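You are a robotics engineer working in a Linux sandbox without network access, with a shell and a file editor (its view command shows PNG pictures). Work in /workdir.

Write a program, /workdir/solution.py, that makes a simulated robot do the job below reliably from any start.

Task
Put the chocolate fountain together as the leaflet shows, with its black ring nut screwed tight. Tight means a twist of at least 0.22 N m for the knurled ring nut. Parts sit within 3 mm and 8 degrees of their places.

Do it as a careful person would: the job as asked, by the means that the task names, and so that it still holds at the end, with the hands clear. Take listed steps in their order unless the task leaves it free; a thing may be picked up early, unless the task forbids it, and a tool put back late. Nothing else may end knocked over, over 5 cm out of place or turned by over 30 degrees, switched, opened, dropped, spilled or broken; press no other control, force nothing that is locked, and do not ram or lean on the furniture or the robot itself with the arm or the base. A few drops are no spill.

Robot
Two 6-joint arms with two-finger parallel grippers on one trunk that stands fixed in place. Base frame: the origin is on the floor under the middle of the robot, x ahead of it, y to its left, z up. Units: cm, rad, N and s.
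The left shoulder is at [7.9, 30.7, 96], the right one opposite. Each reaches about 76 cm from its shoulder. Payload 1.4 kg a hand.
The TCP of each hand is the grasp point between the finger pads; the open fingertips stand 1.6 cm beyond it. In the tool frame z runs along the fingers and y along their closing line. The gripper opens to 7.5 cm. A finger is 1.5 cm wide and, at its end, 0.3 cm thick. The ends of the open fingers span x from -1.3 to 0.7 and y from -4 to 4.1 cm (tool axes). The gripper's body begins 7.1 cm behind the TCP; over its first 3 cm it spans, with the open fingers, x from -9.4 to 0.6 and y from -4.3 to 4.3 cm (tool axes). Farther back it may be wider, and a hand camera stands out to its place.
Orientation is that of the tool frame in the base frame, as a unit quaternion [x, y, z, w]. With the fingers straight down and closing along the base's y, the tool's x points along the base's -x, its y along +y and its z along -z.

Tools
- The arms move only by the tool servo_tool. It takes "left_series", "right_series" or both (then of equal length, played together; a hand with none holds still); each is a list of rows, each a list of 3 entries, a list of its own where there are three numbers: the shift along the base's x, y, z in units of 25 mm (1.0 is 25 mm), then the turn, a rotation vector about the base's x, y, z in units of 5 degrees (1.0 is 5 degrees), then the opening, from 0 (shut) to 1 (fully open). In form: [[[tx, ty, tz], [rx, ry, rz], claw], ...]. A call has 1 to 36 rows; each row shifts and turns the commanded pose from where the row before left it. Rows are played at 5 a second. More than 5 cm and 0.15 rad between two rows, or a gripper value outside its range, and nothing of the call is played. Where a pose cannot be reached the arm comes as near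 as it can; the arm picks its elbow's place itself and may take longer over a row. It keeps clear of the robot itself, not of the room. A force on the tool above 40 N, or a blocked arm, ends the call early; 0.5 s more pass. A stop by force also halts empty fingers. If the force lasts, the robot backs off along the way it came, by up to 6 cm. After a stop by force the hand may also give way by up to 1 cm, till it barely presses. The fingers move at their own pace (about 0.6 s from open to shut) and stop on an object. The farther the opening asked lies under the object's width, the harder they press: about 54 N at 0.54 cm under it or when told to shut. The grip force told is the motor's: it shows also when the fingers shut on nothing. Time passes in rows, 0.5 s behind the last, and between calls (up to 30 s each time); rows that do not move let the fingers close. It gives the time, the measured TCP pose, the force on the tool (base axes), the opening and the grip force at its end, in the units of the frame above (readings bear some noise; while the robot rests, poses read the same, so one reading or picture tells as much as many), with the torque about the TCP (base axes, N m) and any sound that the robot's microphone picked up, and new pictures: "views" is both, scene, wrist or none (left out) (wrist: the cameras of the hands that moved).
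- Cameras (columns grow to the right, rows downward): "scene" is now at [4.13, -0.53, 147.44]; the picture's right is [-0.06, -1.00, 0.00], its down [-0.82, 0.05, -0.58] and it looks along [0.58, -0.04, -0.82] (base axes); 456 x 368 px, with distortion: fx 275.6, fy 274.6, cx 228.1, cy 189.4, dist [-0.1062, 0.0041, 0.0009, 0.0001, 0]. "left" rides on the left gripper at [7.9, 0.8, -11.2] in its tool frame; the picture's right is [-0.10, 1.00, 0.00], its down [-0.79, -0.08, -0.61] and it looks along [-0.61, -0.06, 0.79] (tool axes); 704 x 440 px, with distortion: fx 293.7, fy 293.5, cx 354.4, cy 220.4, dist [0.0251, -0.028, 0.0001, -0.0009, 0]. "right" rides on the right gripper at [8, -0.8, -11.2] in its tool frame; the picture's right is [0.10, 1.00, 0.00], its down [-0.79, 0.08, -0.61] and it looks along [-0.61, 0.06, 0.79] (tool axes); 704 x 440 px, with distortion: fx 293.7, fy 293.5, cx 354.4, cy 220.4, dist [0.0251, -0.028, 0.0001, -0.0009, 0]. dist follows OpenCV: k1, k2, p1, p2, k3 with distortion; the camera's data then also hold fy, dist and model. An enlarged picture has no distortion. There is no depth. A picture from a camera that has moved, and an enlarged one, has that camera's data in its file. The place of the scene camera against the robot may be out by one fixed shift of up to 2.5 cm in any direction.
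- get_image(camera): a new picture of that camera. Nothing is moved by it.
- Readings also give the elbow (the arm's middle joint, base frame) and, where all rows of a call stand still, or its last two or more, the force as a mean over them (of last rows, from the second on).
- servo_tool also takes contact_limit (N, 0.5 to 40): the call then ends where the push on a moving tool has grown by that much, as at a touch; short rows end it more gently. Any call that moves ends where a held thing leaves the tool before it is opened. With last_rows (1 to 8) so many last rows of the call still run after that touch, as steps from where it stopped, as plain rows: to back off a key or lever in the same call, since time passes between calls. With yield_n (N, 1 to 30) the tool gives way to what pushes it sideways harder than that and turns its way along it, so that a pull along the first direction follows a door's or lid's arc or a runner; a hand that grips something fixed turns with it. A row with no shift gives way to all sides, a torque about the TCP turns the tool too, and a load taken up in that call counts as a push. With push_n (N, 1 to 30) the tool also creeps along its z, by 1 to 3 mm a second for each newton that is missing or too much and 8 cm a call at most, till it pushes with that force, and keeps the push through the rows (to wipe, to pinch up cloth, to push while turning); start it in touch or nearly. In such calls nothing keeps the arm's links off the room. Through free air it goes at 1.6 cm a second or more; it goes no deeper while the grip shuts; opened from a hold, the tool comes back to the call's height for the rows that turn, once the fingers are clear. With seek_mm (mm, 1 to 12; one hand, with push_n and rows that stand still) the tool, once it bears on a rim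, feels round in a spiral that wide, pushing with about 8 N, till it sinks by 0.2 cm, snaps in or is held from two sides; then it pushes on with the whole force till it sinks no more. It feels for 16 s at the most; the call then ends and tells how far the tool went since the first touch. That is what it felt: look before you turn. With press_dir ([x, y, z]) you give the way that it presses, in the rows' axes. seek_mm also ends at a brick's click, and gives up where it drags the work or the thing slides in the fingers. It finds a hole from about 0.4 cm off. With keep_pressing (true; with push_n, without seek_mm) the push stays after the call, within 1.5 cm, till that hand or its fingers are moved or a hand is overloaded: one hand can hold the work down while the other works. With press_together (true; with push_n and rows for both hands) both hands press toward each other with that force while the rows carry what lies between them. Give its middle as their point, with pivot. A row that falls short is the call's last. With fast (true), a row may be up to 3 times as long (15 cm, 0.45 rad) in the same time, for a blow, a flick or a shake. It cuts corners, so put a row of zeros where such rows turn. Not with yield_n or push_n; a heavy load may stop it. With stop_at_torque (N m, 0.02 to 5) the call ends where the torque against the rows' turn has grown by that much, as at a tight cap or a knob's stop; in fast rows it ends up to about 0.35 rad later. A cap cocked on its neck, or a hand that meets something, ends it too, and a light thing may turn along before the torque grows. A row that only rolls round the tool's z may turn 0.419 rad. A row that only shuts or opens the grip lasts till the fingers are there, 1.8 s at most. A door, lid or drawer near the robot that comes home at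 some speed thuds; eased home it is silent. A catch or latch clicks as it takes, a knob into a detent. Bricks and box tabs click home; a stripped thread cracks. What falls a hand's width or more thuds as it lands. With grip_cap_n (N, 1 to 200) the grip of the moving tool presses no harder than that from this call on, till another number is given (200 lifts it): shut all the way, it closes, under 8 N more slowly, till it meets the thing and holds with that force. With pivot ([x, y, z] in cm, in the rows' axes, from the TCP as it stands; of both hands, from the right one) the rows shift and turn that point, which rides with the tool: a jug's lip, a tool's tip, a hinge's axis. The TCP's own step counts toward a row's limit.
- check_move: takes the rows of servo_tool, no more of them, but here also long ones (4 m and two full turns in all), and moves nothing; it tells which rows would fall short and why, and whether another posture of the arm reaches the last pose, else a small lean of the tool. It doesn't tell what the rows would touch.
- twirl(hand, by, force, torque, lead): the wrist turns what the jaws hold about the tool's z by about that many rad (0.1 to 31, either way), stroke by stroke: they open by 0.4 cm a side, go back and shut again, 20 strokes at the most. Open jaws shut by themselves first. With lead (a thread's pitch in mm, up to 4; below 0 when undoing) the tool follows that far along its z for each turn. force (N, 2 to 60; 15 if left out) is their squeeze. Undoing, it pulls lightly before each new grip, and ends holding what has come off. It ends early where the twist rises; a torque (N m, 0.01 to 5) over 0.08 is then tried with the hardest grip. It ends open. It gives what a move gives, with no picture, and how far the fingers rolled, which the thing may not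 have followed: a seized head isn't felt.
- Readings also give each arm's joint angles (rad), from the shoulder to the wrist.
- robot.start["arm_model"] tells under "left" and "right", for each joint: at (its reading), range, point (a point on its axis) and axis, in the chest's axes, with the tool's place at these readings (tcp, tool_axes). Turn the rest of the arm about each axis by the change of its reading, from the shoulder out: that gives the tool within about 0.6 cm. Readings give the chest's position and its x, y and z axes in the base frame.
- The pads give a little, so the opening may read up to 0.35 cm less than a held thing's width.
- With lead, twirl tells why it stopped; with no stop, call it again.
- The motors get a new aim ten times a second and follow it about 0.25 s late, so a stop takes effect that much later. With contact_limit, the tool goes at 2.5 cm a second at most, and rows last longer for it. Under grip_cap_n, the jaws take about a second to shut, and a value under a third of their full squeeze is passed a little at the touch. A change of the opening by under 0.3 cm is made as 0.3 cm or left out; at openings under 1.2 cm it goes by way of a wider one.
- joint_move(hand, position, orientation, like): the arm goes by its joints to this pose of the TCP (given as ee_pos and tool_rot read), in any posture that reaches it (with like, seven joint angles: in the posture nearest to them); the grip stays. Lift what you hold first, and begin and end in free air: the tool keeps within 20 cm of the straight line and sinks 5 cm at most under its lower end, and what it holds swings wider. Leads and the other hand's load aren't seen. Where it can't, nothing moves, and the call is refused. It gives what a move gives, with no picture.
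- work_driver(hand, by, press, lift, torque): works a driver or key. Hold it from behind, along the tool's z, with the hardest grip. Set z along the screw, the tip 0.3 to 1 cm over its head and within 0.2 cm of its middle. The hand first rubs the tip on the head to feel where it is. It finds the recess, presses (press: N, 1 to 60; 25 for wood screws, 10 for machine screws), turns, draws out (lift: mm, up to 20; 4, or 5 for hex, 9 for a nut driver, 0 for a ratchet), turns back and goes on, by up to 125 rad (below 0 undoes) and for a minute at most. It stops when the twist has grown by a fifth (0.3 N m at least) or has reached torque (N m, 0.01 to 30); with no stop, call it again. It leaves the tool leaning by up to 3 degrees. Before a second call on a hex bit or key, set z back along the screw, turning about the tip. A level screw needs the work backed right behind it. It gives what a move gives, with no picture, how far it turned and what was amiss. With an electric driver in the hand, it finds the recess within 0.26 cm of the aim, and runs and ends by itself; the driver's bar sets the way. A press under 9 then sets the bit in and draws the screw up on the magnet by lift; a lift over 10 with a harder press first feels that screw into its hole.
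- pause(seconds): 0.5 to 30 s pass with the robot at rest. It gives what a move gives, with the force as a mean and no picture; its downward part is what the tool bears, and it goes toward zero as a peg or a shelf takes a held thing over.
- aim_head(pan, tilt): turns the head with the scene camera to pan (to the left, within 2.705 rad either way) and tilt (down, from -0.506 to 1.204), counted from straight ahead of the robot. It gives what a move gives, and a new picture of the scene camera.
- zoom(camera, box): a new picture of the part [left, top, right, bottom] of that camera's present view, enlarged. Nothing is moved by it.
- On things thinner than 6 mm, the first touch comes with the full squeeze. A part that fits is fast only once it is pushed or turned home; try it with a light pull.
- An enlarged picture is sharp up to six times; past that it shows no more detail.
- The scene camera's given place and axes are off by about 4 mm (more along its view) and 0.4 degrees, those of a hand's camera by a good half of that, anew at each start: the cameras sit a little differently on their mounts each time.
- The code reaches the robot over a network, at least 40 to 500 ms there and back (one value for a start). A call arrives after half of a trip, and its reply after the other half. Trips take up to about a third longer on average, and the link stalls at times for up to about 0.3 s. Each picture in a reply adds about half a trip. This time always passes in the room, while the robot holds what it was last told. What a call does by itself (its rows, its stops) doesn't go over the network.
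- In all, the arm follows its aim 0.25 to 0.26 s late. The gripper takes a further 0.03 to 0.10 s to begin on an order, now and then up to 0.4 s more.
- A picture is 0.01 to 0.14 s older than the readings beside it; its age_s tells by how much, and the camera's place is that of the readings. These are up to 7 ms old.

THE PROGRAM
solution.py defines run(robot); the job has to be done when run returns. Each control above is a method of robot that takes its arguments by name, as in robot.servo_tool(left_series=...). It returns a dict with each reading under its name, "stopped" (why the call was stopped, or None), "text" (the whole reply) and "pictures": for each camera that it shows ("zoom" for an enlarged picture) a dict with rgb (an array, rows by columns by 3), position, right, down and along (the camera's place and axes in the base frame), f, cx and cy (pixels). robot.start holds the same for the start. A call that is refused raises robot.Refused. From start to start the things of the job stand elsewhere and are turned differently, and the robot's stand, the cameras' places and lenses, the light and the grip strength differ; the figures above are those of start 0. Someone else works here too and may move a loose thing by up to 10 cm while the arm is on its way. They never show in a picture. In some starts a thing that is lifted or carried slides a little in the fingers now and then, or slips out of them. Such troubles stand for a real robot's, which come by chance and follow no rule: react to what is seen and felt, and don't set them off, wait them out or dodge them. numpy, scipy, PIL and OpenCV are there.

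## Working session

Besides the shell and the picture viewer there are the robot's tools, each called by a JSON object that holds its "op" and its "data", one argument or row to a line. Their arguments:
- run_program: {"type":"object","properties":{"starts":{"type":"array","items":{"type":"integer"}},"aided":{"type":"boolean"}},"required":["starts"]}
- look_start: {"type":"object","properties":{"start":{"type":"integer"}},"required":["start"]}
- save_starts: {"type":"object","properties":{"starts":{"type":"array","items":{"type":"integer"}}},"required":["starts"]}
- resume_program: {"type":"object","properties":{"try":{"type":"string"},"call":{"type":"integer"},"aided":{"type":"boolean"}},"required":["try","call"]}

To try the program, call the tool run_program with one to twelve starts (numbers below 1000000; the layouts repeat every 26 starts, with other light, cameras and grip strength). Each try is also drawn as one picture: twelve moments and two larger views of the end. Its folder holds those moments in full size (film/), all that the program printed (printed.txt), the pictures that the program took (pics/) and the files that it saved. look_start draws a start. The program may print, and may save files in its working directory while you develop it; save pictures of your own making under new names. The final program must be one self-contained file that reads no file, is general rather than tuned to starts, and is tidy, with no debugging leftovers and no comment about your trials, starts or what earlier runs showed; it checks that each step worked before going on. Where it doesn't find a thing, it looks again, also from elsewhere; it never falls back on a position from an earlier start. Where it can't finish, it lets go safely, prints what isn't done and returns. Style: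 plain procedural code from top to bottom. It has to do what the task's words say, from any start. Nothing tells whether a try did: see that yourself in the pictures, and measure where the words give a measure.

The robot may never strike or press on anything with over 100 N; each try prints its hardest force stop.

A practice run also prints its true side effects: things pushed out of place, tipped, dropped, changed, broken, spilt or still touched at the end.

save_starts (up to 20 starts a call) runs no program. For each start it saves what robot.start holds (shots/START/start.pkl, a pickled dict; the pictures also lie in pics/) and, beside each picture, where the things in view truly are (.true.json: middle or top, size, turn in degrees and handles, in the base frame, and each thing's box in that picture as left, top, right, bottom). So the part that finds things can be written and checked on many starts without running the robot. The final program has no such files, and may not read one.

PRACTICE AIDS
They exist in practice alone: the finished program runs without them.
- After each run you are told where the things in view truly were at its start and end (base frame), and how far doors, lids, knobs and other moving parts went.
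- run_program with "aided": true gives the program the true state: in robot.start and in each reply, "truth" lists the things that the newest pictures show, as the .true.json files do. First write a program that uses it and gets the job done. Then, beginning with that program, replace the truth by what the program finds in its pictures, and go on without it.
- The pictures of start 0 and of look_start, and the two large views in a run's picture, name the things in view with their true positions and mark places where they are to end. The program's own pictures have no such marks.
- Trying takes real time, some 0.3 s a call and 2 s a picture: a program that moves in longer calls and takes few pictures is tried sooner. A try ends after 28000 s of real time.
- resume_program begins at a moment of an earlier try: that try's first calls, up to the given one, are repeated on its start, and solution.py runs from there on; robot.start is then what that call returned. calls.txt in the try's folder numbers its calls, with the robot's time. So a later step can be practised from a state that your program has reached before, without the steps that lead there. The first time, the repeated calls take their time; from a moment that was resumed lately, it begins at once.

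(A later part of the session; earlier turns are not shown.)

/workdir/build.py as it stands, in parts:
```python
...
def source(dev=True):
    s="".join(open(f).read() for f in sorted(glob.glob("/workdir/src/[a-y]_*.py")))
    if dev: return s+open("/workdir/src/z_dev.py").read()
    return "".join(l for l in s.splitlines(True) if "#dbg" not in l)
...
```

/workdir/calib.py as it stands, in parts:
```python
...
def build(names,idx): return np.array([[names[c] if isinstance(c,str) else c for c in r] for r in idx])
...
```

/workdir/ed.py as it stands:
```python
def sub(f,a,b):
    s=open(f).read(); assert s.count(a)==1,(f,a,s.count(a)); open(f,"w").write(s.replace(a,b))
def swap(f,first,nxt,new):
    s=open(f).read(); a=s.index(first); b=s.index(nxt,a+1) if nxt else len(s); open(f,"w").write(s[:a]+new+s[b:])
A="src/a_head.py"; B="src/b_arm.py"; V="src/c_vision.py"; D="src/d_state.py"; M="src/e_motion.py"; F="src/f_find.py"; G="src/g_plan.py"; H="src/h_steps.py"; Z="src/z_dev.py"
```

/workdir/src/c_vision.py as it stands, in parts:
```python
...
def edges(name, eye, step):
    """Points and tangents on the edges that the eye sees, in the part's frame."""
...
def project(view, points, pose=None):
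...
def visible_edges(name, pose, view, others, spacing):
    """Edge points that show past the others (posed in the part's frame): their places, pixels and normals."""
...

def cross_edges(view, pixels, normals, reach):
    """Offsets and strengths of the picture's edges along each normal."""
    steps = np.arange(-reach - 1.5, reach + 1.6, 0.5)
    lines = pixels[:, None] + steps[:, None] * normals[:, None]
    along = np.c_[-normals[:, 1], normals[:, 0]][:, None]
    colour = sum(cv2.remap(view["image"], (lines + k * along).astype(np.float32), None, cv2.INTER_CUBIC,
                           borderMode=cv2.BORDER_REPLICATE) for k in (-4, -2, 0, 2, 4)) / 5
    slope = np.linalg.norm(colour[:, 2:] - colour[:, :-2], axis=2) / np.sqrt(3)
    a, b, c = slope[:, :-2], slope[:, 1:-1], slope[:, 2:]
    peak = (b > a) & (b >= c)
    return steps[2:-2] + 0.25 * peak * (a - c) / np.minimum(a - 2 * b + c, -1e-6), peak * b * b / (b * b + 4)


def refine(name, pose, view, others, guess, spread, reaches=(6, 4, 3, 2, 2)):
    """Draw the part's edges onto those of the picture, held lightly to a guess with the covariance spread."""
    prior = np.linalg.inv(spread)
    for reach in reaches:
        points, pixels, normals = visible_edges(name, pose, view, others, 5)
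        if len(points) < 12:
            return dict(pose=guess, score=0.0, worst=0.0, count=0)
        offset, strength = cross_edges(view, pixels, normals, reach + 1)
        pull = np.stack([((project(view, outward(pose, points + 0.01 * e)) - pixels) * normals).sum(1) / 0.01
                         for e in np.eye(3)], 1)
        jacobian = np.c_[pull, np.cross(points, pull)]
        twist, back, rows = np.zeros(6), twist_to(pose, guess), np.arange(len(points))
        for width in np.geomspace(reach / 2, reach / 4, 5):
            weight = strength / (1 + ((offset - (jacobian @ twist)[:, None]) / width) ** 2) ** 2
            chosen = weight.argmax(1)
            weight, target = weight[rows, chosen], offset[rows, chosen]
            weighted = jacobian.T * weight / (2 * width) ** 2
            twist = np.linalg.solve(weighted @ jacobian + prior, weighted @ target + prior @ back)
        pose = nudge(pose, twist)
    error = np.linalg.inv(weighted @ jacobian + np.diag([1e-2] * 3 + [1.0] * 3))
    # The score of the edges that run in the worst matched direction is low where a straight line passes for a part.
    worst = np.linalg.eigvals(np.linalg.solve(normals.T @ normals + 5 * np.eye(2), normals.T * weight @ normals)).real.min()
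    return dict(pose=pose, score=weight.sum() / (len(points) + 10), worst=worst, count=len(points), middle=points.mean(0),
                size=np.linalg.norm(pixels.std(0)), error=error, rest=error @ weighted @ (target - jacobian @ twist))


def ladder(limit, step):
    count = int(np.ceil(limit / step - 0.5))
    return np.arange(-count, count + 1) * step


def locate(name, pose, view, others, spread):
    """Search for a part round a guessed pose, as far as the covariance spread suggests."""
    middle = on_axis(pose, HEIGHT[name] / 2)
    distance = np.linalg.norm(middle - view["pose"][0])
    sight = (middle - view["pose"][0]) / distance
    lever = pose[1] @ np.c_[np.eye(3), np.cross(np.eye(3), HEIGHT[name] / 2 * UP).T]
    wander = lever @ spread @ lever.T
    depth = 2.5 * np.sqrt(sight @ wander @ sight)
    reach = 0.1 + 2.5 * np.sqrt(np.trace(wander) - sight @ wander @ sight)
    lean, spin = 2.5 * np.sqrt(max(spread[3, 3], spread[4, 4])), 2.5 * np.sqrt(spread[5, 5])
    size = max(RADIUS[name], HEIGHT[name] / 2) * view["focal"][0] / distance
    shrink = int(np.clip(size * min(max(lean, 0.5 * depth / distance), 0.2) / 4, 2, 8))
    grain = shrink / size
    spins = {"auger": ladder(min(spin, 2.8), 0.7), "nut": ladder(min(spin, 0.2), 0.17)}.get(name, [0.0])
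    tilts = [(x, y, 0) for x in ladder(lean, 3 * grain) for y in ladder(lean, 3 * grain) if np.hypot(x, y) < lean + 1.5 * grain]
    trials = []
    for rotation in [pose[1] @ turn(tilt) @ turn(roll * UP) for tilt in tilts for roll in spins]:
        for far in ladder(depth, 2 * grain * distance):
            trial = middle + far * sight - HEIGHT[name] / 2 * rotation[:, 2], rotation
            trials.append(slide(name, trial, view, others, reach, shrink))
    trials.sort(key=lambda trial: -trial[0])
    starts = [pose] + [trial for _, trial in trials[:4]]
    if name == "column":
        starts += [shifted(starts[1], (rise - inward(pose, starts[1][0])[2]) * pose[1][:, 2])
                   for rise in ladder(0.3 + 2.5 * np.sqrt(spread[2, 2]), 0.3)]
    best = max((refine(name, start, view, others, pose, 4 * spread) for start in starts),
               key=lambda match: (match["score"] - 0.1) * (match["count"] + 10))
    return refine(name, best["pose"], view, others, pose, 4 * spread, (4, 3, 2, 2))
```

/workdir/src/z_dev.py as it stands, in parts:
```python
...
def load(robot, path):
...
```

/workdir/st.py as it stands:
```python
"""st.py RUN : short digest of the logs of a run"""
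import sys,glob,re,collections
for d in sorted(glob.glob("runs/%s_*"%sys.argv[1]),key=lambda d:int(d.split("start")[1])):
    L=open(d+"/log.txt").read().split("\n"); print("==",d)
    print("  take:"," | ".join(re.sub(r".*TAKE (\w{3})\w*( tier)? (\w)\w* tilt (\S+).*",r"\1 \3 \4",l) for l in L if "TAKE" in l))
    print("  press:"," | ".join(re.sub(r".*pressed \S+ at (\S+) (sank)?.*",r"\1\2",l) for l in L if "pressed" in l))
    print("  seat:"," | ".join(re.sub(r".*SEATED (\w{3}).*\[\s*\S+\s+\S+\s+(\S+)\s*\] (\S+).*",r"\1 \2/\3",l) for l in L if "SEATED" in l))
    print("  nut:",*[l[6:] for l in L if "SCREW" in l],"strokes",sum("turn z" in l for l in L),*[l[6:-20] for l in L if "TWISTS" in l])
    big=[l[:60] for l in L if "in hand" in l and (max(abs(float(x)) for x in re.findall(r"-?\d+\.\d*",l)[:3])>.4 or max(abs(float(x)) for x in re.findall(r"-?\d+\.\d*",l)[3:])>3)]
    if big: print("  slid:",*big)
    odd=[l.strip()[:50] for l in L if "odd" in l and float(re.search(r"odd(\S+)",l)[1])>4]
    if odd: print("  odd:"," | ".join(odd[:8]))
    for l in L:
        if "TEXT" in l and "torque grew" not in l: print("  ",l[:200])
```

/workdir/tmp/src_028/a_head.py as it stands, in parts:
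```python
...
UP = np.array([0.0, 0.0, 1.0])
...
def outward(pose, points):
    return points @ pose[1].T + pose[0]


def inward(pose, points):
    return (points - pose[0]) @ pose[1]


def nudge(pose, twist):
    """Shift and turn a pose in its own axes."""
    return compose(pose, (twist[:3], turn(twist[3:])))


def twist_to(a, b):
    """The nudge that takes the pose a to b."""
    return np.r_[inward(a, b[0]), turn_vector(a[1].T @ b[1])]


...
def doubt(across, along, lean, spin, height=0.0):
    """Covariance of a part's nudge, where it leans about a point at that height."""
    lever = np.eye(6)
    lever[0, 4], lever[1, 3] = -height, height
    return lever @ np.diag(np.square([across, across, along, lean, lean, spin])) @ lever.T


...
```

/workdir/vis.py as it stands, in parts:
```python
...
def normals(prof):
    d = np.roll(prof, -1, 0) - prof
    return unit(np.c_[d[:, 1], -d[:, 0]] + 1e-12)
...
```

View /workdir/tmp/m.png

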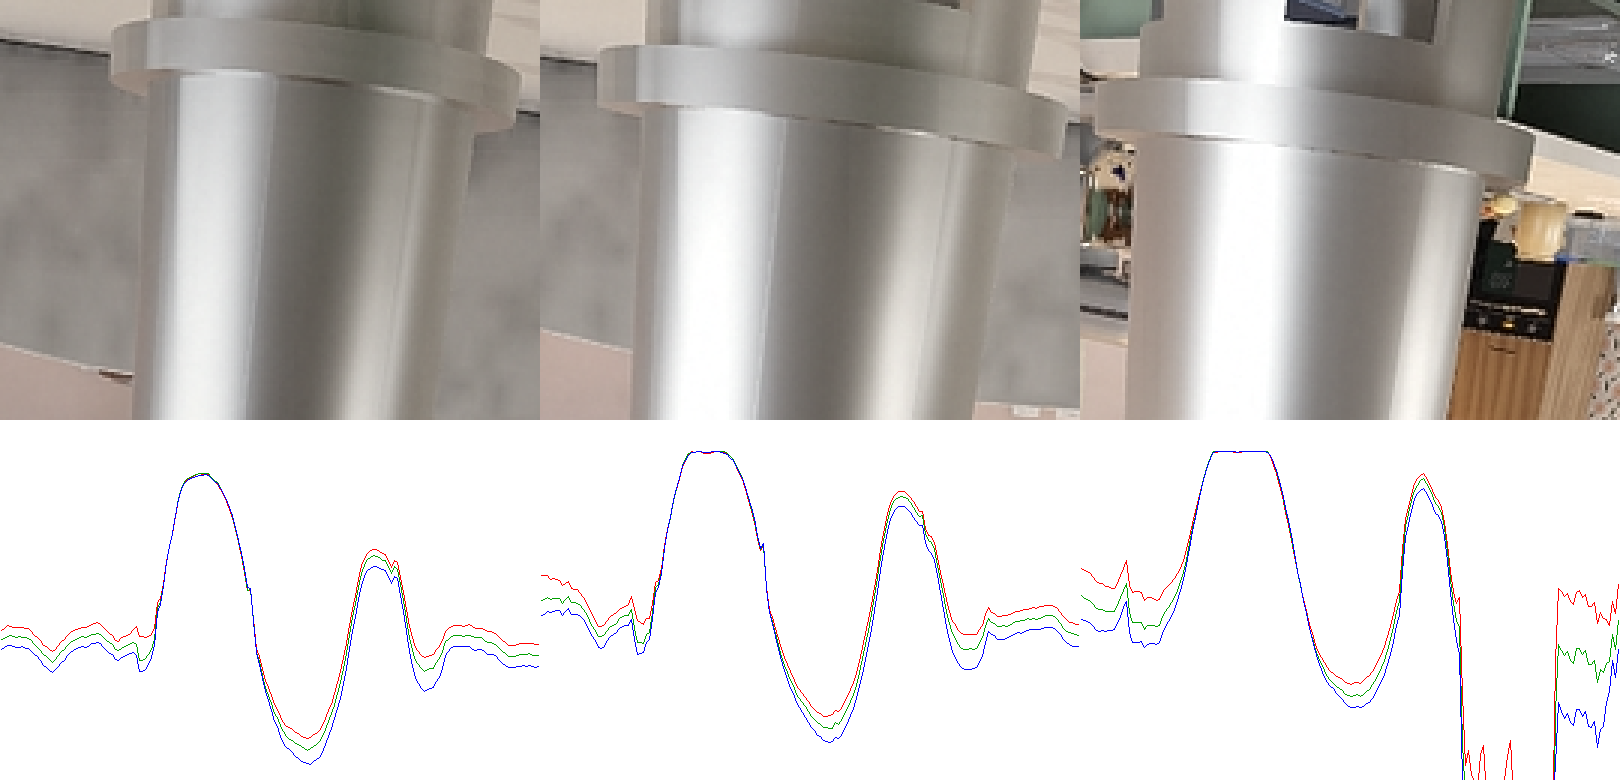

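```bash
cd /workdir; cat > q4.py <<'E'
import glob,pickle,sys,numpy as np,build
exec(build.source())
old=cross_edges
def make(kind):
    def ce(view, pixels, normals, reach):
        steps = np.arange(-reach - 4, reach + 4.1, 0.5)
        lines = pixels[:, None] + steps[:, None] * normals[:, None]
        along = np.c_[-normals[:, 1], normals[:, 0]][:, None]
        colour = sum(cv2.remap(view["image"], (lines + k * along).astype(np.float32), None, cv2.INTER_CUBIC,
                               borderMode=cv2.BORDER_REPLICATE) for k in (-4, -2, 0, 2, 4)) / 5
        fine=(colour[:, 7:-5] - colour[:, 5:-7]); broad=(colour[:, 12:] - colour[:, :-12])/6
        slope = np.linalg.norm(fine, axis=2) / np.sqrt(3)
        a, b, c = slope[:, :-2], slope[:, 1:-1], slope[:, 2:]
        peak = (b > a) & (b >= c)
        off=steps[7:-7] + 0.25 * peak * (a - c) / np.minimum(a - 2 * b + c, -1e-6)
        share=((fine*broad).sum(2)/((fine*fine).sum(2)+1e-6))[:,1:-1]
        if kind==1: return off, peak * b * b / (b * b + 4)*np.clip(2.5*(0.95-share),0,1)
        if kind==2: return off, peak * b * b / (b * b + 2)*np.clip(3*(0.85-share),0,1)
    return ce
def view_of(d):
    rgb=cv2.imdecode(d["rgb"],1)
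    return dict(pose=d["pose"],image=cv2.GaussianBlur(16*np.sqrt(rgb.astype(np.float32)+8),(0,0),0.8),mask=cv2.imdecode(d["mask"],0),rgb=rgb,focal=d["focal"],centre=d["centre"],flow={},dist=np.zeros(5))
if __name__=="__main__":
  for run in sorted(glob.glob("runs/029_*"))+sorted(glob.glob("runs/025_*")):
    rows=[]
    for f in sorted(glob.glob(run+"/dbg/*.pkl")):
        d=pickle.load(open(f,"rb"))
        if d["name"]!="column" or d["camera"]=="scene" or len(rows)>=7: continue
        v=view_of(d); p=d["parts"]["column"]; out=[]
        for ce in (old,make(1),make(2)):
            cross_edges=ce
            m=locate("column",p,v,d["others"],doubt(0.5,0.4,0.02,0.003,8))
            dist=lambda q: np.hypot(*inward(q,v["pose"][0])[:2])
            out.append("%.2f%+.1f%+.1f"%(m["score"],dist(m["pose"])-dist(p),inward(p,m["pose"][0])[2]))
        rows.append(f[-7:-4]+":"+" ".join(out))
    print(run[5:]," | ".join(rows[1:]),flush=True)
E
timeout 560 python q4.py
```

```text
029_start10 098:0.50+0.1-0.3 0.50+0.1-0.3 0.53+0.1-0.3 | 099:0.43+0.9-0.3 0.35+0.9-0.3 0.34+0.9-0.3 | 100:0.41+0.6-0.2 0.37+0.0-0.1 0.36-0.0-0.1 | 101:0.45-0.4-0.0 0.41-0.4-0.0 0.43-0.8+0.0 | 102:0.45-0.4+0.0 0.43-0.8+0.0 0.44-1.0+0.0 | 103:0.45-0.4+0.0 0.41-0.4+0.0 0.41-0.4+0.0
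029_start28 093:0.49-0.0-0.1 0.49-0.0-0.1 0.51-0.0-0.1 | 094:0.51-0.0-0.0 0.50-0.0-0.0 0.53-0.0+0.0 | 095:0.49-0.0+0.0 0.49-0.0+0.0 0.51-0.0+0.0 | 096:0.42-0.0-0.0 0.41-0.0-0.0 0.42-0.0-0.0 | 097:0.41-0.0-0.0 0.41-0.0-0.0 0.42-0.0-0.0 | 098:0.42-0.0-0.0 0.41-0.0-0.0 0.43-0.0-0.0
029_start31 092:0.57+0.0+0.2 0.57+0.0+0.2 0.59+0.0+0.2 | 093:0.57-0.0+0.2 0.57-0.0+0.2 0.60-0.0+0.2 | 094:0.56-0.0+0.1 0.55-0.0+0.1 0.58+0.0+0.1 | 095:0.51-0.0+0.1 0.51-0.0+0.1 0.51-0.0+0.1 | 097:0.55-0.0+0.1 0.54-0.0+0.1 0.55-0.0+0.1 | 099:0.55-0.0+0.1 0.55-0.0+0.1 0.56-0.0+0.1
029_start32 091:0.46-0.0+0.1 0.45-0.0+0.1 0.47-0.0+0.1 | 092:0.50-0.0+0.2 0.49-0.0+0.2 0.52-0.0+0.2 | 093:0.45-0.0+0.2 0.45-0.0+0.2 0.47-0.0+0.2 | 094:0.49-0.0+0.2 0.49-0.0+0.2 0.50-0.0+0.2 | 096:0.51-0.0+0.1 0.50-0.0+0.1 0.51-0.0+0.1 | 098:0.47-0.0+0.1 0.47-0.0+0.1 0.48-0.0+0.1
029_start33 093:0.57-0.1+0.7 0.56-0.1+0.7 0.56-0.1+0.7 | 094:0.59-0.1+0.4 0.58-0.1+0.4 0.59-0.1+0.4 | 095:0.54+0.0+0.3 0.52+0.0+0.3 0.52+0.0+0.3 | 096:0.44+0.3+0.2 0.48+0.0+0.2 0.50+0.0+0.2 | 098:0.47+0.0+0.1 0.45+0.0+0.1 0.47+0.0+0.1 | 100:0.46-0.0+0.1 0.42-0.0+0.1 0.43-0.0+0.1
029_start34 091:0.59-0.1+0.4 0.59-0.1+0.4 0.61-0.1+0.4 | 092:0.58-0.0+0.4 0.58-0.0+0.4 0.60-0.0+0.4 | 093:0.62-0.0+0.2 0.62-0.0+0.2 0.63-0.0+0.2 | 094:0.56-0.0+0.1 0.56-0.0+0.1 0.57-0.0+0.1 | 096:0.57-0.0+0.2 0.57-0.0+0.2 0.58-0.0+0.2 | 098:0.55-0.0+0.1 0.54-0.0+0.1 0.56-0.0+0.1
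029_start35 106:0.40+0.1-0.0 0.40+0.1-0.0 0.42+0.1-0.0 | 107:0.43+0.0+0.0 0.42+0.0+0.0 0.44+0.0+0.0 | 108:0.52-0.0+0.1 0.52-0.0+0.1 0.54-0.0+0.1 | 109:0.49+0.0+0.1 0.48+0.0+0.1 0.50+0.0+0.1 | 110:0.49-0.1+0.1 0.48-0.1+0.1 0.49-0.1+0.1 | 112:0.48-0.1+0.1 0.47-0.1+0.1 0.48-0.1+0.1
029_start9 104:0.46+0.0-0.2 0.44+0.1+0.1 0.47+0.0-0.2 | 105:0.55-0.0+0.2 0.55-0.0+0.2 0.57-0.0+0.2 | 106:0.53-0.0+0.1 0.52-0.0+0.1 0.54-0.0+0.1 | 107:0.47-0.0+0.1 0.45-0.0+0.1 0.47-0.0+0.1 | 109:0.47-0.0+0.1 0.47-0.0+0.1 0.48-0.0+0.1 | 111:0.40-0.0+0.1 0.38-0.0+0.1 0.40-0.0+0.1
025_start10 092:0.50+0.1-0.4 0.50+0.1-0.4 0.52+0.1-0.4 | 093:0.37+0.6+0.7 0.40+0.0-0.3 0.39+0.0-0.3 | 094:0.46-0.4-0.0 0.38-0.4-0.2 0.41-0.4-0.2 | 095:0.47-0.4-0.2 0.37-0.4-0.2 0.36-0.4-0.2 | 096:0.60-1.1+0.0 0.59-1.1+0.0 0.60-1.1+0.0 | 097:0.34+0.1-0.6 0.29+0.1-0.6 0.29+0.1-0.6
025_start12 092:0.53-0.0+0.4 0.52-0.0+0.4 0.55-0.0+0.4 | 093:0.54-0.0+0.2 0.54-0.0+0.2 0.56-0.0+0.2 | 094:0.48+0.0+0.1 0.48+0.0+0.1 0.50-0.0+0.1 | 095:0.38-0.1+0.6 0.38-0.1+0.6 0.39-0.1+0.6 | 097:0.38-0.1+0.6 0.37-0.1+0.6 0.39-0.1+0.6 | 099:0.47-0.0+0.1 0.47-0.0+0.1 0.48-0.0+0.1
025_start26 092:0.55-0.2-0.0 0.52-0.3-0.0 0.53-0.2-0.0 | 093:0.50+0.0+0.1 0.47+0.0+0.1 0.45+0.0+0.1 | 094:0.50+0.0+0.1 0.47-0.0+0.1 0.46-0.0+0.1 | 095:0.48-0.0-0.1 0.46-0.0-0.1 0.46-0.0-0.1 | 097:0.44-0.0-0.1 0.43-0.0-0.1 0.43-0.0-0.1 | 099:0.45-0.0-0.1 0.45-0.0-0.1 0.45-0.0-0.1
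025_start27 092:0.54-0.2+0.2 0.58-0.1+0.1 0.49-0.1+0.7 | 093:0.62+0.0-0.0 0.57-0.0+0.1 0.58-0.0+0.1 | 094:0.50+0.0+0.1 0.49+0.0+0.1 0.51+0.0+0.1 | 095:0.61+0.0+0.1 0.60+0.0+0.1 0.61+0.0+0.1 | 097:0.50+0.0+0.1 0.49+0.0+0.1 0.51+0.0+0.1 | 099:0.45+0.0+0.0 0.44+0.0+0.0 0.45+0.0+0.0
025_start28 093:0.52-0.1-0.2 0.52-0.1-0.2 0.54-0.1-0.2 | 094:0.57+0.0-0.1 0.57+0.0-0.1 0.58+0.0-0.1 | 095:0.60+0.0+0.0 0.60+0.0+0.0 0.63+0.0+0.0 | 096:0.63-0.0+0.0 0.63-0.0+0.0 0.64-0.0+0.0 | 098:0.61-0.0+0.0 0.61-0.0+0.0 0.62-0.0+0.0 | 100:0.57+0.0-0.0 0.57+0.0-0.0 0.59+0.0-0.0
025_start29 091:0.60-0.1+0.1 0.60-0.1+0.1 0.61-0.1+0.1 | 092:0.48-0.0+0.4 0.47-0.0+0.4 0.48-0.0+0.4 | 093:0.53-0.0+0.1 0.52-0.0+0.1 0.54-0.0+0.1 | 094:0.42+0.2+0.0 0.42+0.2+0.0 0.42+0.2+0.0 | 096:0.42+0.2+0.0 0.51-0.0+0.1 0.40-0.0+0.5 | 098:0.41+0.1+0.0 0.40+0.1+0.0 0.54-0.0+0.1
025_start30 092:0.53+0.1+0.2 0.50+0.0+0.2 0.53+0.0+0.1 | 093:0.45-0.1+0.0 0.45-0.1+0.0 0.48-0.1+0.0 | 094:0.61+0.0+0.1 0.61+0.0+0.1 0.64+0.0+0.1 | 095:0.45-0.1-0.3 0.46-0.0-0.3 0.60+0.0+0.0 | 097:0.56+0.0+0.0 0.46-0.0-0.3 0.58+0.0+0.0 | 099:0.45-0.1-0.3 0.45-0.1-0.3 0.56-0.0+0.0
025_start32 
025_start33 091:0.55+0.0+0.7 0.54-0.0+0.7 0.55-0.0+0.4 | 092:0.68-0.0+0.4 0.67-0.0+0.4 0.68-0.0+0.4 | 093:0.47-0.0+0.7 0.53+0.0+0.2 0.54+0.0+0.2 | 094:0.56+0.0+0.2 0.56+0.0+0.2 0.58+0.0+0.2 | 096:0.49+0.0+0.2 0.49+0.0+0.2 0.51+0.0+0.2 | 098:0.50+0.0+0.1 0.50+0.0+0.1 0.52+0.0+0.1
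025_start5 093:0.58-0.0+0.2 0.57-0.0+0.2 0.58-0.0+0.2 | 094:0.53-0.0+0.1 0.50-0.0+0.1 0.50-0.0+0.1 | 095:0.58+0.0+0.1 0.58+0.0+0.1 0.60+0.0+0.1 | 096:0.40-0.0+0.6 0.34+0.1+0.1 0.41-0.1+0.0 | 097:0.40+0.0+0.0 0.39+0.0+0.0 0.40+0.0+0.0 | 099:0.43-0.1-0.3 0.38-0.1-0.3 0.36+0.1-0.0
```

```bash
cd /workdir; python - <<'E'
exec(open("ed.py").read())
swap(V,"def cross_edges(","def refine(",'''def cross_edges(view, pixels, normals, reach):
    """Offsets and strengths of the picture's edges along each normal. The soft edges of reflections count little."""
    steps = np.arange(-reach - 4, reach + 4.1, 0.5)
    lines = pixels[:, None] + steps[:, None] * normals[:, None]
    along = np.c_[-normals[:, 1], normals[:, 0]][:, None]
    colour = sum(cv2.remap(view["image"], (lines + k * along).astype(np.float32), None, cv2.INTER_CUBIC,
                           borderMode=cv2.BORDER_REPLICATE) for k in (-4, -2, 0, 2, 4)) / 5
    fine, broad = colour[:, 7:-5] - colour[:, 5:-7], (colour[:, 12:] - colour[:, :-12]) / 6
    slope = np.linalg.norm(fine, axis=2) / np.sqrt(3)
    sharp = np.clip(2.5 - (fine * broad).sum(2) / (slope ** 2 + 1e-6), 0, 1)[:, 1:-1]
    a, b, c = slope[:, :-2], slope[:, 1:-1], slope[:, 2:]
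    peak = (b > a) & (b >= c)
    return steps[7:-7] + 0.25 * peak * (a - c) / np.minimum(a - 2 * b + c, -1e-6), peak * sharp * b * b / (b * b + 2.5)


def edge_motion(view, pose, points, pixels, normals):
    """How far each edge point moves along its normal with a nudge of the part."""
    pull = np.stack([((project(view, outward(pose, points + 0.01 * e)) - pixels) * normals).sum(1) / 0.01 for e in np.eye(3)], 1)
    return np.c_[pull, np.cross(points, pull)]


def scatter(name, pose, view, others, spread):
    """The best few of many random nudges with the covariance spread, scored on the picture's fine edges."""
    points, pixels, normals = visible_edges(name, pose, view, others, 9)
    if len(points) < 12:
        return []
    strength = cv2.GaussianBlur(cross_edges(view, pixels, normals, 30)[1], (13, 1), 2.5)
    twists = np.random.default_rng(0).multivariate_normal(np.zeros(6), spread, 40000)
    cells = np.clip(2 * twists @ edge_motion(view, pose, points, pixels, normals).T + 61.5, 0, 122).astype(int)
    return [nudge(pose, twist) for twist in twists[np.argsort(-strength[np.arange(len(points)), cells].sum(1))[:6]]]


''')
sub(V,'''        pull = np.stack([((project(view, outward(pose, points + 0.01 * e)) - pixels) * normals).sum(1) / 0.01
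                         for e in np.eye(3)], 1)
        jacobian = np.c_[pull, np.cross(points, pull)]
''','''        jacobian = edge_motion(view, pose, points, pixels, normals)
''')
swap(V,"    starts = [pose] + [trial",None,'''    best = best_fit(name, [pose] + [trial for _, trial in trials[:4]], view, others, pose, spread, (6, 4, 3, 2, 2))
    if name == "column":
        # Its outline is faint beside its reflections, and little of it tells its height.
        best = best_fit(name, [best] + scatter(name, pose, view, others, 2 * spread), view, others, pose, spread, (3, 2, 2))
        rises = ladder(0.3 + 2.5 * np.sqrt(spread[2, 2]), 0.3) - inward(pose, best[0])[2]
        best = best_fit(name, [best] + [nudge(best, np.r_[rise * UP, 0, 0, 0]) for rise in rises], view, others, pose, spread, (3, 2, 2))
    return refine(name, best, view, others, pose, 4 * spread, (3, 2, 2))
''')
sub(V,"def ladder(",'''def best_fit(name, starts, view, others, guess, spread, reaches):
    """The best of the poses that the starts are drawn to."""
    matches = [refine(name, start, view, others, guess, 4 * spread, reaches) for start in starts]
    return max(matches, key=lambda match: (match["score"] - 0.1) * (match["count"] + 10))["pose"]


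def ladder(''')
sub(V,"def refine(name, pose, view, others, guess, spread, reaches=(6, 4, 3, 2, 2)):","def refine(name, pose, view, others, guess, spread, reaches):")
E
cat > q5.py <<'E'
import glob,pickle,sys,time,numpy as np,build
NEW={}; exec(build.source(),NEW)
OLD={}; exec("".join(open(f).read() for f in sorted(glob.glob("tmp/src_028/[a-y]_*.py")))+open("src/z_dev.py").read(),OLD)
globals().update({k:NEW[k] for k in ("cv2","doubt","inward","twist_to")})
def view_of(d):
    rgb=cv2.imdecode(d["rgb"],1)
    return dict(pose=d["pose"],image=cv2.GaussianBlur(16*np.sqrt(rgb.astype(np.float32)+8),(0,0),0.8),mask=cv2.imdecode(d["mask"],0),rgb=rgb,focal=d["focal"],centre=d["centre"],flow={},dist=np.zeros(5))
if __name__=="__main__":
  T=[0,0]
  for run in ["runs/029_start10","runs/025_start10","runs/029_start33","runs/025_start29","runs/025_start30","runs/025_start5","runs/025_start12","runs/025_start33"]:
    rows=[]
    for f in sorted(glob.glob(run+"/dbg/*.pkl")):
        d=pickle.load(open(f,"rb"))
        if d["name"]!="column" or d["camera"]=="scene" or len(rows)>=(12 if "t10" in run else 7): continue
        v=view_of(d); p=d["parts"]["column"]; out=[]
        for i,S in enumerate((OLD,NEW)):
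            t=time.time(); m=S["locate"]("column",p,v,d["others"],doubt(0.5,0.4,0.02,0.003,8)); T[i]+=time.time()-t
            dist=lambda q: np.hypot(*inward(q,v["pose"][0])[:2])
            out.append("%.2f%+.1f%+.1f"%(m["score"],dist(m["pose"])-dist(p),inward(p,m["pose"][0])[2]))
        rows.append(f[-7:-4]+":"+" ".join(out))
    print(run[5:]," | ".join(rows[1:]),flush=True)
  print(T)
E
timeout 560 python q5.py
```

```text
029_start10 098:0.50+0.1-0.3 0.52+0.1-0.3 | 099:0.43+0.9-0.3 0.48-0.1-0.2 | 100:0.41+0.6-0.2 0.49-1.0-0.0 | 101:0.45-0.4-0.0 0.43-0.8+0.0 | 102:0.45-0.4+0.0 0.45-0.8+0.0 | 103:0.45-0.4+0.0 0.41-1.1+0.1 | 104:0.47-1.2+0.0 0.47-1.2+0.0 | 105:0.47-1.2+0.0 0.48-1.2+0.0 | 106:0.47-1.2+0.0 0.47-1.2+0.0 | 107:0.48-1.2+0.1 0.48-1.2+0.1 | 109:0.49-1.1+0.3 0.49-1.1+0.3
025_start10 092:0.50+0.1-0.4 0.56-0.0-0.4 | 093:0.37+0.6+0.7 0.48-1.0-0.1 | 094:0.46-0.4-0.0 0.55-1.1-0.0 | 095:0.47-0.4-0.2 0.56-1.1+0.0 | 096:0.60-1.1+0.0 0.60-1.1+0.0 | 097:0.34+0.1-0.6 0.29-1.1+0.3 | 099:0.28+0.3-0.2 0.22-0.0-0.0 | 101:0.31-0.2-0.0 0.25+0.1-0.0
029_start33 093:0.57-0.1+0.7 0.56-0.1+0.7 | 094:0.59-0.1+0.4 0.58-0.1+0.4 | 095:0.54+0.0+0.3 0.52+0.0+0.3 | 096:0.44+0.3+0.2 0.49+0.0+0.2 | 098:0.47+0.0+0.1 0.43+0.0-0.3 | 100:0.46-0.0+0.1 0.43-0.0+0.1
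025_start29 091:0.60-0.1+0.1 0.60-0.1+0.1 | 092:0.48-0.0+0.4 0.59-0.0-0.0 | 093:0.53-0.0+0.1 0.53-0.0+0.1 | 094:0.42+0.2+0.0 0.50-0.0+0.1 | 096:0.42+0.2+0.0 0.52-0.0+0.1 | 098:0.41+0.1+0.0 0.52-0.0+0.1
025_start30 092:0.53+0.1+0.2 0.42-0.0+0.1 | 093:0.45-0.1+0.0 0.47-0.1+0.0 | 094:0.61+0.0+0.1 0.63+0.0+0.1 | 095:0.45-0.1-0.3 0.59+0.0+0.0 | 097:0.56+0.0+0.0 0.57+0.0+0.0 | 099:0.45-0.1-0.3 0.55-0.0+0.0
025_start5 093:0.58-0.0+0.2 0.57-0.0+0.2 | 094:0.53-0.0+0.1 0.56+0.0+0.2 | 095:0.58+0.0+0.1 0.58+0.0+0.1 | 096:0.40-0.0+0.6 0.49+0.0+0.1 | 097:0.40+0.0+0.0 0.45-0.1+0.1 | 099:0.43-0.1-0.3 0.48-0.1+0.1
025_start12 092:0.53-0.0+0.4 0.43-0.0+0.3 | 093:0.54-0.0+0.2 0.55-0.0+0.2 | 094:0.48+0.0+0.1 0.49-0.0+0.1 | 095:0.38-0.1+0.6 0.47-0.0+0.1 | 097:0.38-0.1+0.6 0.45-0.0+0.1 | 099:0.47-0.0+0.1 0.48-0.0+0.1
025_start33 091:0.55+0.0+0.7 0.54-0.0+0.4 | 092:0.68-0.0+0.4 0.67-0.0+0.4 | 093:0.47-0.0+0.7 0.53+0.0+0.2 | 094:0.56+0.0+0.2 0.57+0.0+0.2 | 096:0.49+0.0+0.2 0.50+0.0+0.2 | 098:0.50+0.0+0.1 0.51+0.0+0.1
[39.16253089904785, 42.061710357666016]
```

```bash
cd /workdir; cat > q6.py <<'E'
from q5 import *
import collections,random
random.seed(1)
F=sorted(glob.glob("runs/029_*/dbg/*.pkl"))+sorted(glob.glob("runs/025_*/dbg/*.pkl")); random.shuffle(F)
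R=collections.defaultdict(list)
for f in F:
    d=pickle.load(open(f,"rb")); n=d["name"]; key=(n,"s" if d["camera"]=="scene" else "h")
    if len(R[key])>=22: continue
    v=view_of(d); p=d["guess"]; sp=doubt(0.15,0.15,0.015,0.1 if n in("nut","auger") else 0.003,2)
    a,b=(S["locate"](n,p,v,d["others"],sp) for S in (OLD,NEW))
    if a["score"]<0.25: continue
    t=twist_to(a["pose"],b["pose"])
    R[key].append((a["score"],b["score"],np.linalg.norm(t[:3]),np.degrees(np.hypot(*t[3:5]))))
for k,v in sorted(R.items()):
    if v:
        v=np.array(v); print(k,len(v),"old %.2f new %.2f  minratio %.2f  dpos med %.3f max %.2f  dang med %.2f max %.1f"%(*v[:,:2].mean(0),(v[:,1]/v[:,0]).min(),np.median(v[:,2]),v[:,2].max(),np.median(v[:,3]),v[:,3].max()))
E
timeout 570 python q6.py
```

```text
('auger', 'h') 22 old 0.49 new 0.49  minratio 0.93  dpos med 0.001 max 0.11  dang med 0.00 max 0.0
('auger', 's') 22 old 0.46 new 0.46  minratio 0.98  dpos med 0.003 max 0.01  dang med 0.01 max 0.1
('base', 'h') 14 old 0.39 new 0.40  minratio 0.96  dpos med 0.005 max 0.04  dang med 0.04 max 0.2
('base', 's') 22 old 0.55 new 0.55  minratio 0.93  dpos med 0.002 max 0.02  dang med 0.01 max 0.1
('basin', 'h') 22 old 0.57 new 0.57  minratio 0.95  dpos med 0.000 max 0.03  dang med 0.00 max 0.1
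('basin', 's') 22 old 0.73 new 0.74  minratio 0.99  dpos med 0.002 max 0.01  dang med 0.00 max 0.0
('column', 'h') 22 old 0.44 new 0.45  minratio 0.76  dpos med 0.083 max 0.57  dang med 0.09 max 1.0
('column', 's') 22 old 0.54 new 0.54  minratio 0.83  dpos med 0.006 max 0.89  dang med 0.01 max 1.7
('crown', 'h') 22 old 0.63 new 0.63  minratio 0.97  dpos med 0.001 max 0.00  dang med 0.00 max 0.0
('crown', 's') 22 old 0.70 new 0.70  minratio 0.94  dpos med 0.002 max 0.01  dang med 0.01 max 0.0
('large tier', 'h') 22 old 0.53 new 0.53  minratio 0.99  dpos med 0.000 max 0.02  dang med 0.00 max 0.2
('large tier', 's') 22 old 0.67 new 0.66  minratio 0.94  dpos med 0.003 max 0.01  dang med 0.01 max 0.0
('medium tier', 'h') 22 old 0.52 new 0.52  minratio 0.97  dpos med 0.001 max 0.01  dang med 0.01 max 0.1
('medium tier', 's') 22 old 0.68 new 0.68  minratio 0.97  dpos med 0.002 max 0.01  dang med 0.00 max 0.0
('nut', 'h') 22 old 0.56 new 0.56  minratio 0.96  dpos med 0.000 max 0.01  dang med 0.01 max 0.1
('nut', 's') 22 old 0.51 new 0.51  minratio 0.98  dpos med 0.004 max 0.01  dang med 0.02 max 0.1
('small tier', 'h') 22 old 0.42 new 0.42  minratio 0.94  dpos med 0.001 max 0.01  dang med 0.01 max 0.1
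('small tier', 's') 22 old 0.50 new 0.50  minratio 0.98  dpos med 0.007 max 0.03  dang med 0.02 max 0.0
```

```bash
cd /workdir; python st.py 029 | cut -c1-220; grep "SCREW\|turn z\|shift\|TWISTS\|move" runs/029_start33/log.txt | cut -c1-170 | sed -n 1,48p
```

```text
== runs/029_start9
  take: bas l 0.41 | nut l 0.54 | nut l 0.14 | aug r 0.81 | col r 1.08 | lar l 0.95 | med l 0.81 | sma l 0.95 | sma l 0.95 | cro l 0.68
  press: -0.05 | 0.46 | 0.81 | 1.53sank | -0.05 | 11.47sank | 0.01 | -0.04 | -0.06 | 0.07 | 0.05
  seat: bas -0.02/0.1 | nut 0.81/0.2 | aug 0.13/0.3 | col 0.14/0.2 | lar -0.02/0.3 | med -0.01/0.4 | sma -0./0.3 | cro 0.01/0.3
  nut: SCREW left tilt 0.00 range 1.36 -1.44 strokes 14 TWISTS [0.0, 0.0, 0.18, 0.27, 0.3, 0.34, 0.38, 0.42, 0.44] push 1.2 
     866    TEXT stopped in row 9 (left hand): the held thing left the tool; the commanded pose is now the measured one
== runs/029_start10
  take: bas l 0.41 | nut l 0.27 | aug l 1.08 | col r 1.35 | col l 1.08
  press: -0.09 | 1.75sank | 0.74 | 1.20 | -0.42 | 11.22sank | 8.82sank | 7.78sank | 7.12 | 14.41sank | 10.97 | 14.68 | -1.78
  seat: bas 0.05/0.1 | nut 0.79/0.2 | aug 0.09/0.1
  nut: SCREW left tilt 0.14 range 1.15 -1.65 strokes 14 TWISTS [0.0, 0.03, 0.19, 0.31, 0.35, 0.42, 0.38, 0.43] push 1.1 
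  odd: 724 look 133 s: colum s0.39 n69 odd5.9 d5.53 17.5d | 976 look 195 l: colum s0.35 n233 odd4.6 d3.66 1.1d
     167    TEXT the left tool went since the first touch: [-0.04, 0.04, -0.97]
     167    TEXT stopped in row 3 (left hand): it sank and bears again, or is held from two sides; the commanded pose is now the measured one
== runs/029_start28
  take: bas l 0.41 | nut l 0.27 | aug r 0.95 | col r 1.22 | lar r 0.95 | med l 0.81 | sma l 0.81 | cro l 0.68
  press: -0.09 | 0.75 | -0.02 | 2.24 | -0.12 | -0.04 | 0.05 | -0.00
  seat: bas 0.05/0.1 | nut 0.8/0.3 | aug 0.08/0.2 | col 0.15/0.5 | lar -0./0.2 | med 0.02/0.2 | sma 0./0.2 | cro 0.03/0.2
  nut: SCREW left tilt 0.27 range 0.96 -1.84 strokes 14 TWISTS [0.0, 0.11, 0.21, 0.28, 0.3, 0.36, 0.38, 0.48, 0.46] push 1.3 
== runs/029_start31
  take: bas l 0.41 | nut l 0.41 | aug r 0.81 | col r 1.08 | lar r 0.95 | lar r 0.95 | med r 0.81 | sma l 0.81 | cro l 0.68 | cro l 0.68
  press: -0.09 | 0.86 | 1.47sank | -0.04 | 0.01 | -0.06 | 0.08 | 0.14 | 0.03 | -0.01
  seat: bas 0.02/0.1 | nut 0.81/0.3 | aug 0.09/0.2 | col 0.17/0.1 | lar -0.01/0.4 | med 0.02/0.4 | sma 0.03/0.4 | cro 0.07/0.2
  nut: SCREW left tilt 0.14 range 0.94 -1.86 strokes 14 TWISTS [0.0, 0.14, 0.25, 0.34, 0.36, 0.42, 0.45] push 1.1 
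  slid:    89 in hand [-0.74 -0.29 -0.09] [ 1.3 -0.2  0. ]
== runs/029_start32
  take: bas l 0.41 | nut r 0.27 | aug r 0.81 | col r 1.22 | lar r 0.95 | med r 0.81 | sma r 0.81 | cro l 0.68
  press: -0.05 | 0.78 | 1.56sank | 0.04 | 1.90 | -0.09 | -0.03 | 0.09 | 0.01
  seat: bas -0.01/0.0 | nut 0.79/0.2 | aug 0.08/0.1 | col 0.04/0.1 | lar -0.03/0.3 | med -0.01/0.2 | sma 0.02/0.2 | cro 0.03/0.2
  nut: SCREW right tilt 0.27 range 2.09 -0.71 strokes 14 TWISTS [0.0, 0.12, 0.24, 0.28, 0.45, 0.38, 0.34, 0.44] push 1.2 
== runs/029_start33
  take: bas l 0.41 | nut l 0.14 | aug l 1.08 | col l 1.35 | lar l 0.95 | med l 0.81 | sma l 0.81 | cro l 0.68
  press: -0.05 | 0.80 | 1.02sank | 0.41 | 12.20sank | 9.95sank | 5.65sank | 3.26sank | 1.81 | -0.10 | -0.09 | 0.09 | 0.05
  seat: bas -0.03/0.1 | nut 0.8/0.3 | aug 0.05/0.0 | col 0.09/0.2 | lar -0.04/0.4 | med 0./0.3 | sma -0.01/0.4 | cro -0.01/0.2
  nut: SCREW left tilt 0.14 range 1.20 -1.60 strokes 14 TWISTS [0.0, 0.06, 0.24, 0.35, 0.35, 0.42, 0.39, 0.46] push 1.2
  odd: 281 look 54 l: nut s0.65 n356 odd4.8 d0.42 0.5deg
== runs/029_start34
  take: bas l 0.41 | nut l 0.14 | aug r 0.81 | col r 1.08 | lar r 0.95 | med r 0.81 | sma r 0.81 | cro l 0.68
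  press: -0.05 | 0.88 | 1.48sank | -0.07 | 12.87sank | 9.74sank | -0.12 | -0.11 | -0.17 | 0.00 | -0.01
  seat: bas 0.04/0.1 | nut 0.75/0.4 | aug 0.17/0.3 | col 0.17/0.4 | lar -0.02/0.3 | med 0.01/0.3 | sma 0.03/0.5 | cro 0.02/0.2
  nut: SCREW left tilt 0.27 range 0.89 -1.91 strokes 14 TWISTS [0.0, 0.15, 0.24, 0.26, 0.3, 0.36, 0.41, 0.4, 0.43] push 1.2 
  slid:   115 in hand [-0.84  0.12 -0.06] [0.6 0.6 0.1]
== runs/029_start35
  take: bas l 0.41 | nut l 0.54 | nut l 0.14 | aug r 0.81 | col r 1.08 | lar l 0.95 | med l 0.81 | sma l 0.95 | cro l 0.68
  press: -0.13 | 0.53 | 0.74 | 1.54sank | -0.02 | 2.36 | -0.10 | -0.04 | 0.08 | -0.05
  seat: bas 0.01/0.1 | nut 0.8/0.2 | aug 0.13/0.1 | col 0.12/0.1 | lar -0.03/0.3 | med -0./0.2 | sma -0./0.2 | cro 0.01/0.2
  nut: SCREW left tilt 0.00 range 1.35 -1.45 strokes 14 TWISTS [0.0, 0.07, 0.19, 0.25, 0.24, 0.35, 0.44, 0.4, 0.41] push 1.1 
  slid:   100 in hand [ 0.92 -0.11 -0.1 ] [-0.9  0.1 -0. ]
  252 SCREW left tilt 0.14 range 1.20 -1.60
  265 shift [0. 0.]
  273 turn z 0.79 lean 0.3 h -1.591 [-0.   -0.01  0.79] [-2.72, -1.68, 0.48] [0.28, -0.67, 0.07] 5.68
  286 shift [ 0.34 -0.22]
  293 turn z 0.74 lean 0.5 h -1.589 [-0.01 -0.    0.74] [-2.48, -2.19, 1.39] [0.28, -0.73, 0.03] 5.66
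  309 shift [ 0.29 -0.4 ]
  316 turn z 0.68 lean 0.4 h -1.592 [-0.   -0.01  0.68] [-1.96, -2.14, 1.77] [0.26, -0.7, 0.03] 5.52
  329 shift [ 0.4  -0.29]
  336 turn z 0.63 lean 0.3 h -1.586 [-0.   -0.01  0.63] [0.11, -2.15, 0.75] [0.25, -0.69, 0.05] 5.68
  349 shift [ 0.36 -0.41]
  356 turn z 0.58 lean 0.3 h -1.584 [-0.   -0.01  0.58] [-4.13, -0.76, 0.42] [0.12, -0.65, 0.03] 5.66
  370 shift [ 0.34 -0.57]
  378 turn z 0.51 lean 0.3 h -1.589 [-0.   -0.01  0.51] [-2.36, -0.44, 1.38] [0.05, -0.64, 0.0] 5.52
  390 shift [ 0.34 -0.6 ]
  397 turn z 0.46 lean 0.2 h -1.578 [-0.   -0.01  0.46] [-0.39, -1.88, 1.3] [0.23, -0.72, 0.03] 5.68
  410 shift [ 0.31 -0.6 ]
  417 turn z 0.40 lean 0.2 h -1.588 [-0.   -0.01  0.4 ] [-0.46, -1.81, 2.43] [0.09, -0.68, 0.0] 5.68
  432 shift [ 0.3 -0.6]
  439 turn z 0.35 lean 0.2 h -1.591 [-0.01 -0.01  0.35] [-3.39, -0.57, 0.56] [0.17, -0.67, 0.06] 5.52
  454 shift [ 0.31 -0.6 ]
  460 turn z 0.29 lean 0.2 h -1.584 [-0.   -0.01  0.29] [0.27, -1.69, 0.53] [0.22, -0.72, 0.07] 5.68
  475 shift [ 0.29 -0.6 ]
  482 turn z 0.23 lean 0.2 h -1.583 [-0.   -0.01  0.23] [-2.86, -0.78, 0.33] [0.2, -0.68, 0.03] 5.68
  496 shift [ 0.26 -0.6 ]
  504 turn z 0.18 lean 0.2 h -1.588 [-0.   -0.01  0.18] [-0.37, -1.36, 0.67] [0.18, -0.74, 0.03] 5.52
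  517 shift [ 0.2 -0.6]
  532 turn z 0.11 lean 0.2 h -1.586 [-0.   -0.01  0.11] [-4.28, -0.72, 1.57] [0.19, -0.77, 0.06] 5.66
  545 shift [ 0.27 -0.6 ]
  556    move l 59 [-0.36  0.55 -0.05] [ -8.5   0.6 -60.7] [-1.0, 0.3, 0.9] stopped in row 36 (left hand): the torque grew by the amount asked; the commanded pose is now 
  556 turn z 0.06 lean 0.2 h -0.533 [-0.01 -0.    0.06] [-1.0, 0.3, 0.9] [0.03, -0.2, -0.01] 5.68
  583 TWISTS [0.0, 0.06, 0.24, 0.35, 0.35, 0.42, 0.39, 0.46] push 1.2 [-2.81, -1.8, 4.28]
```

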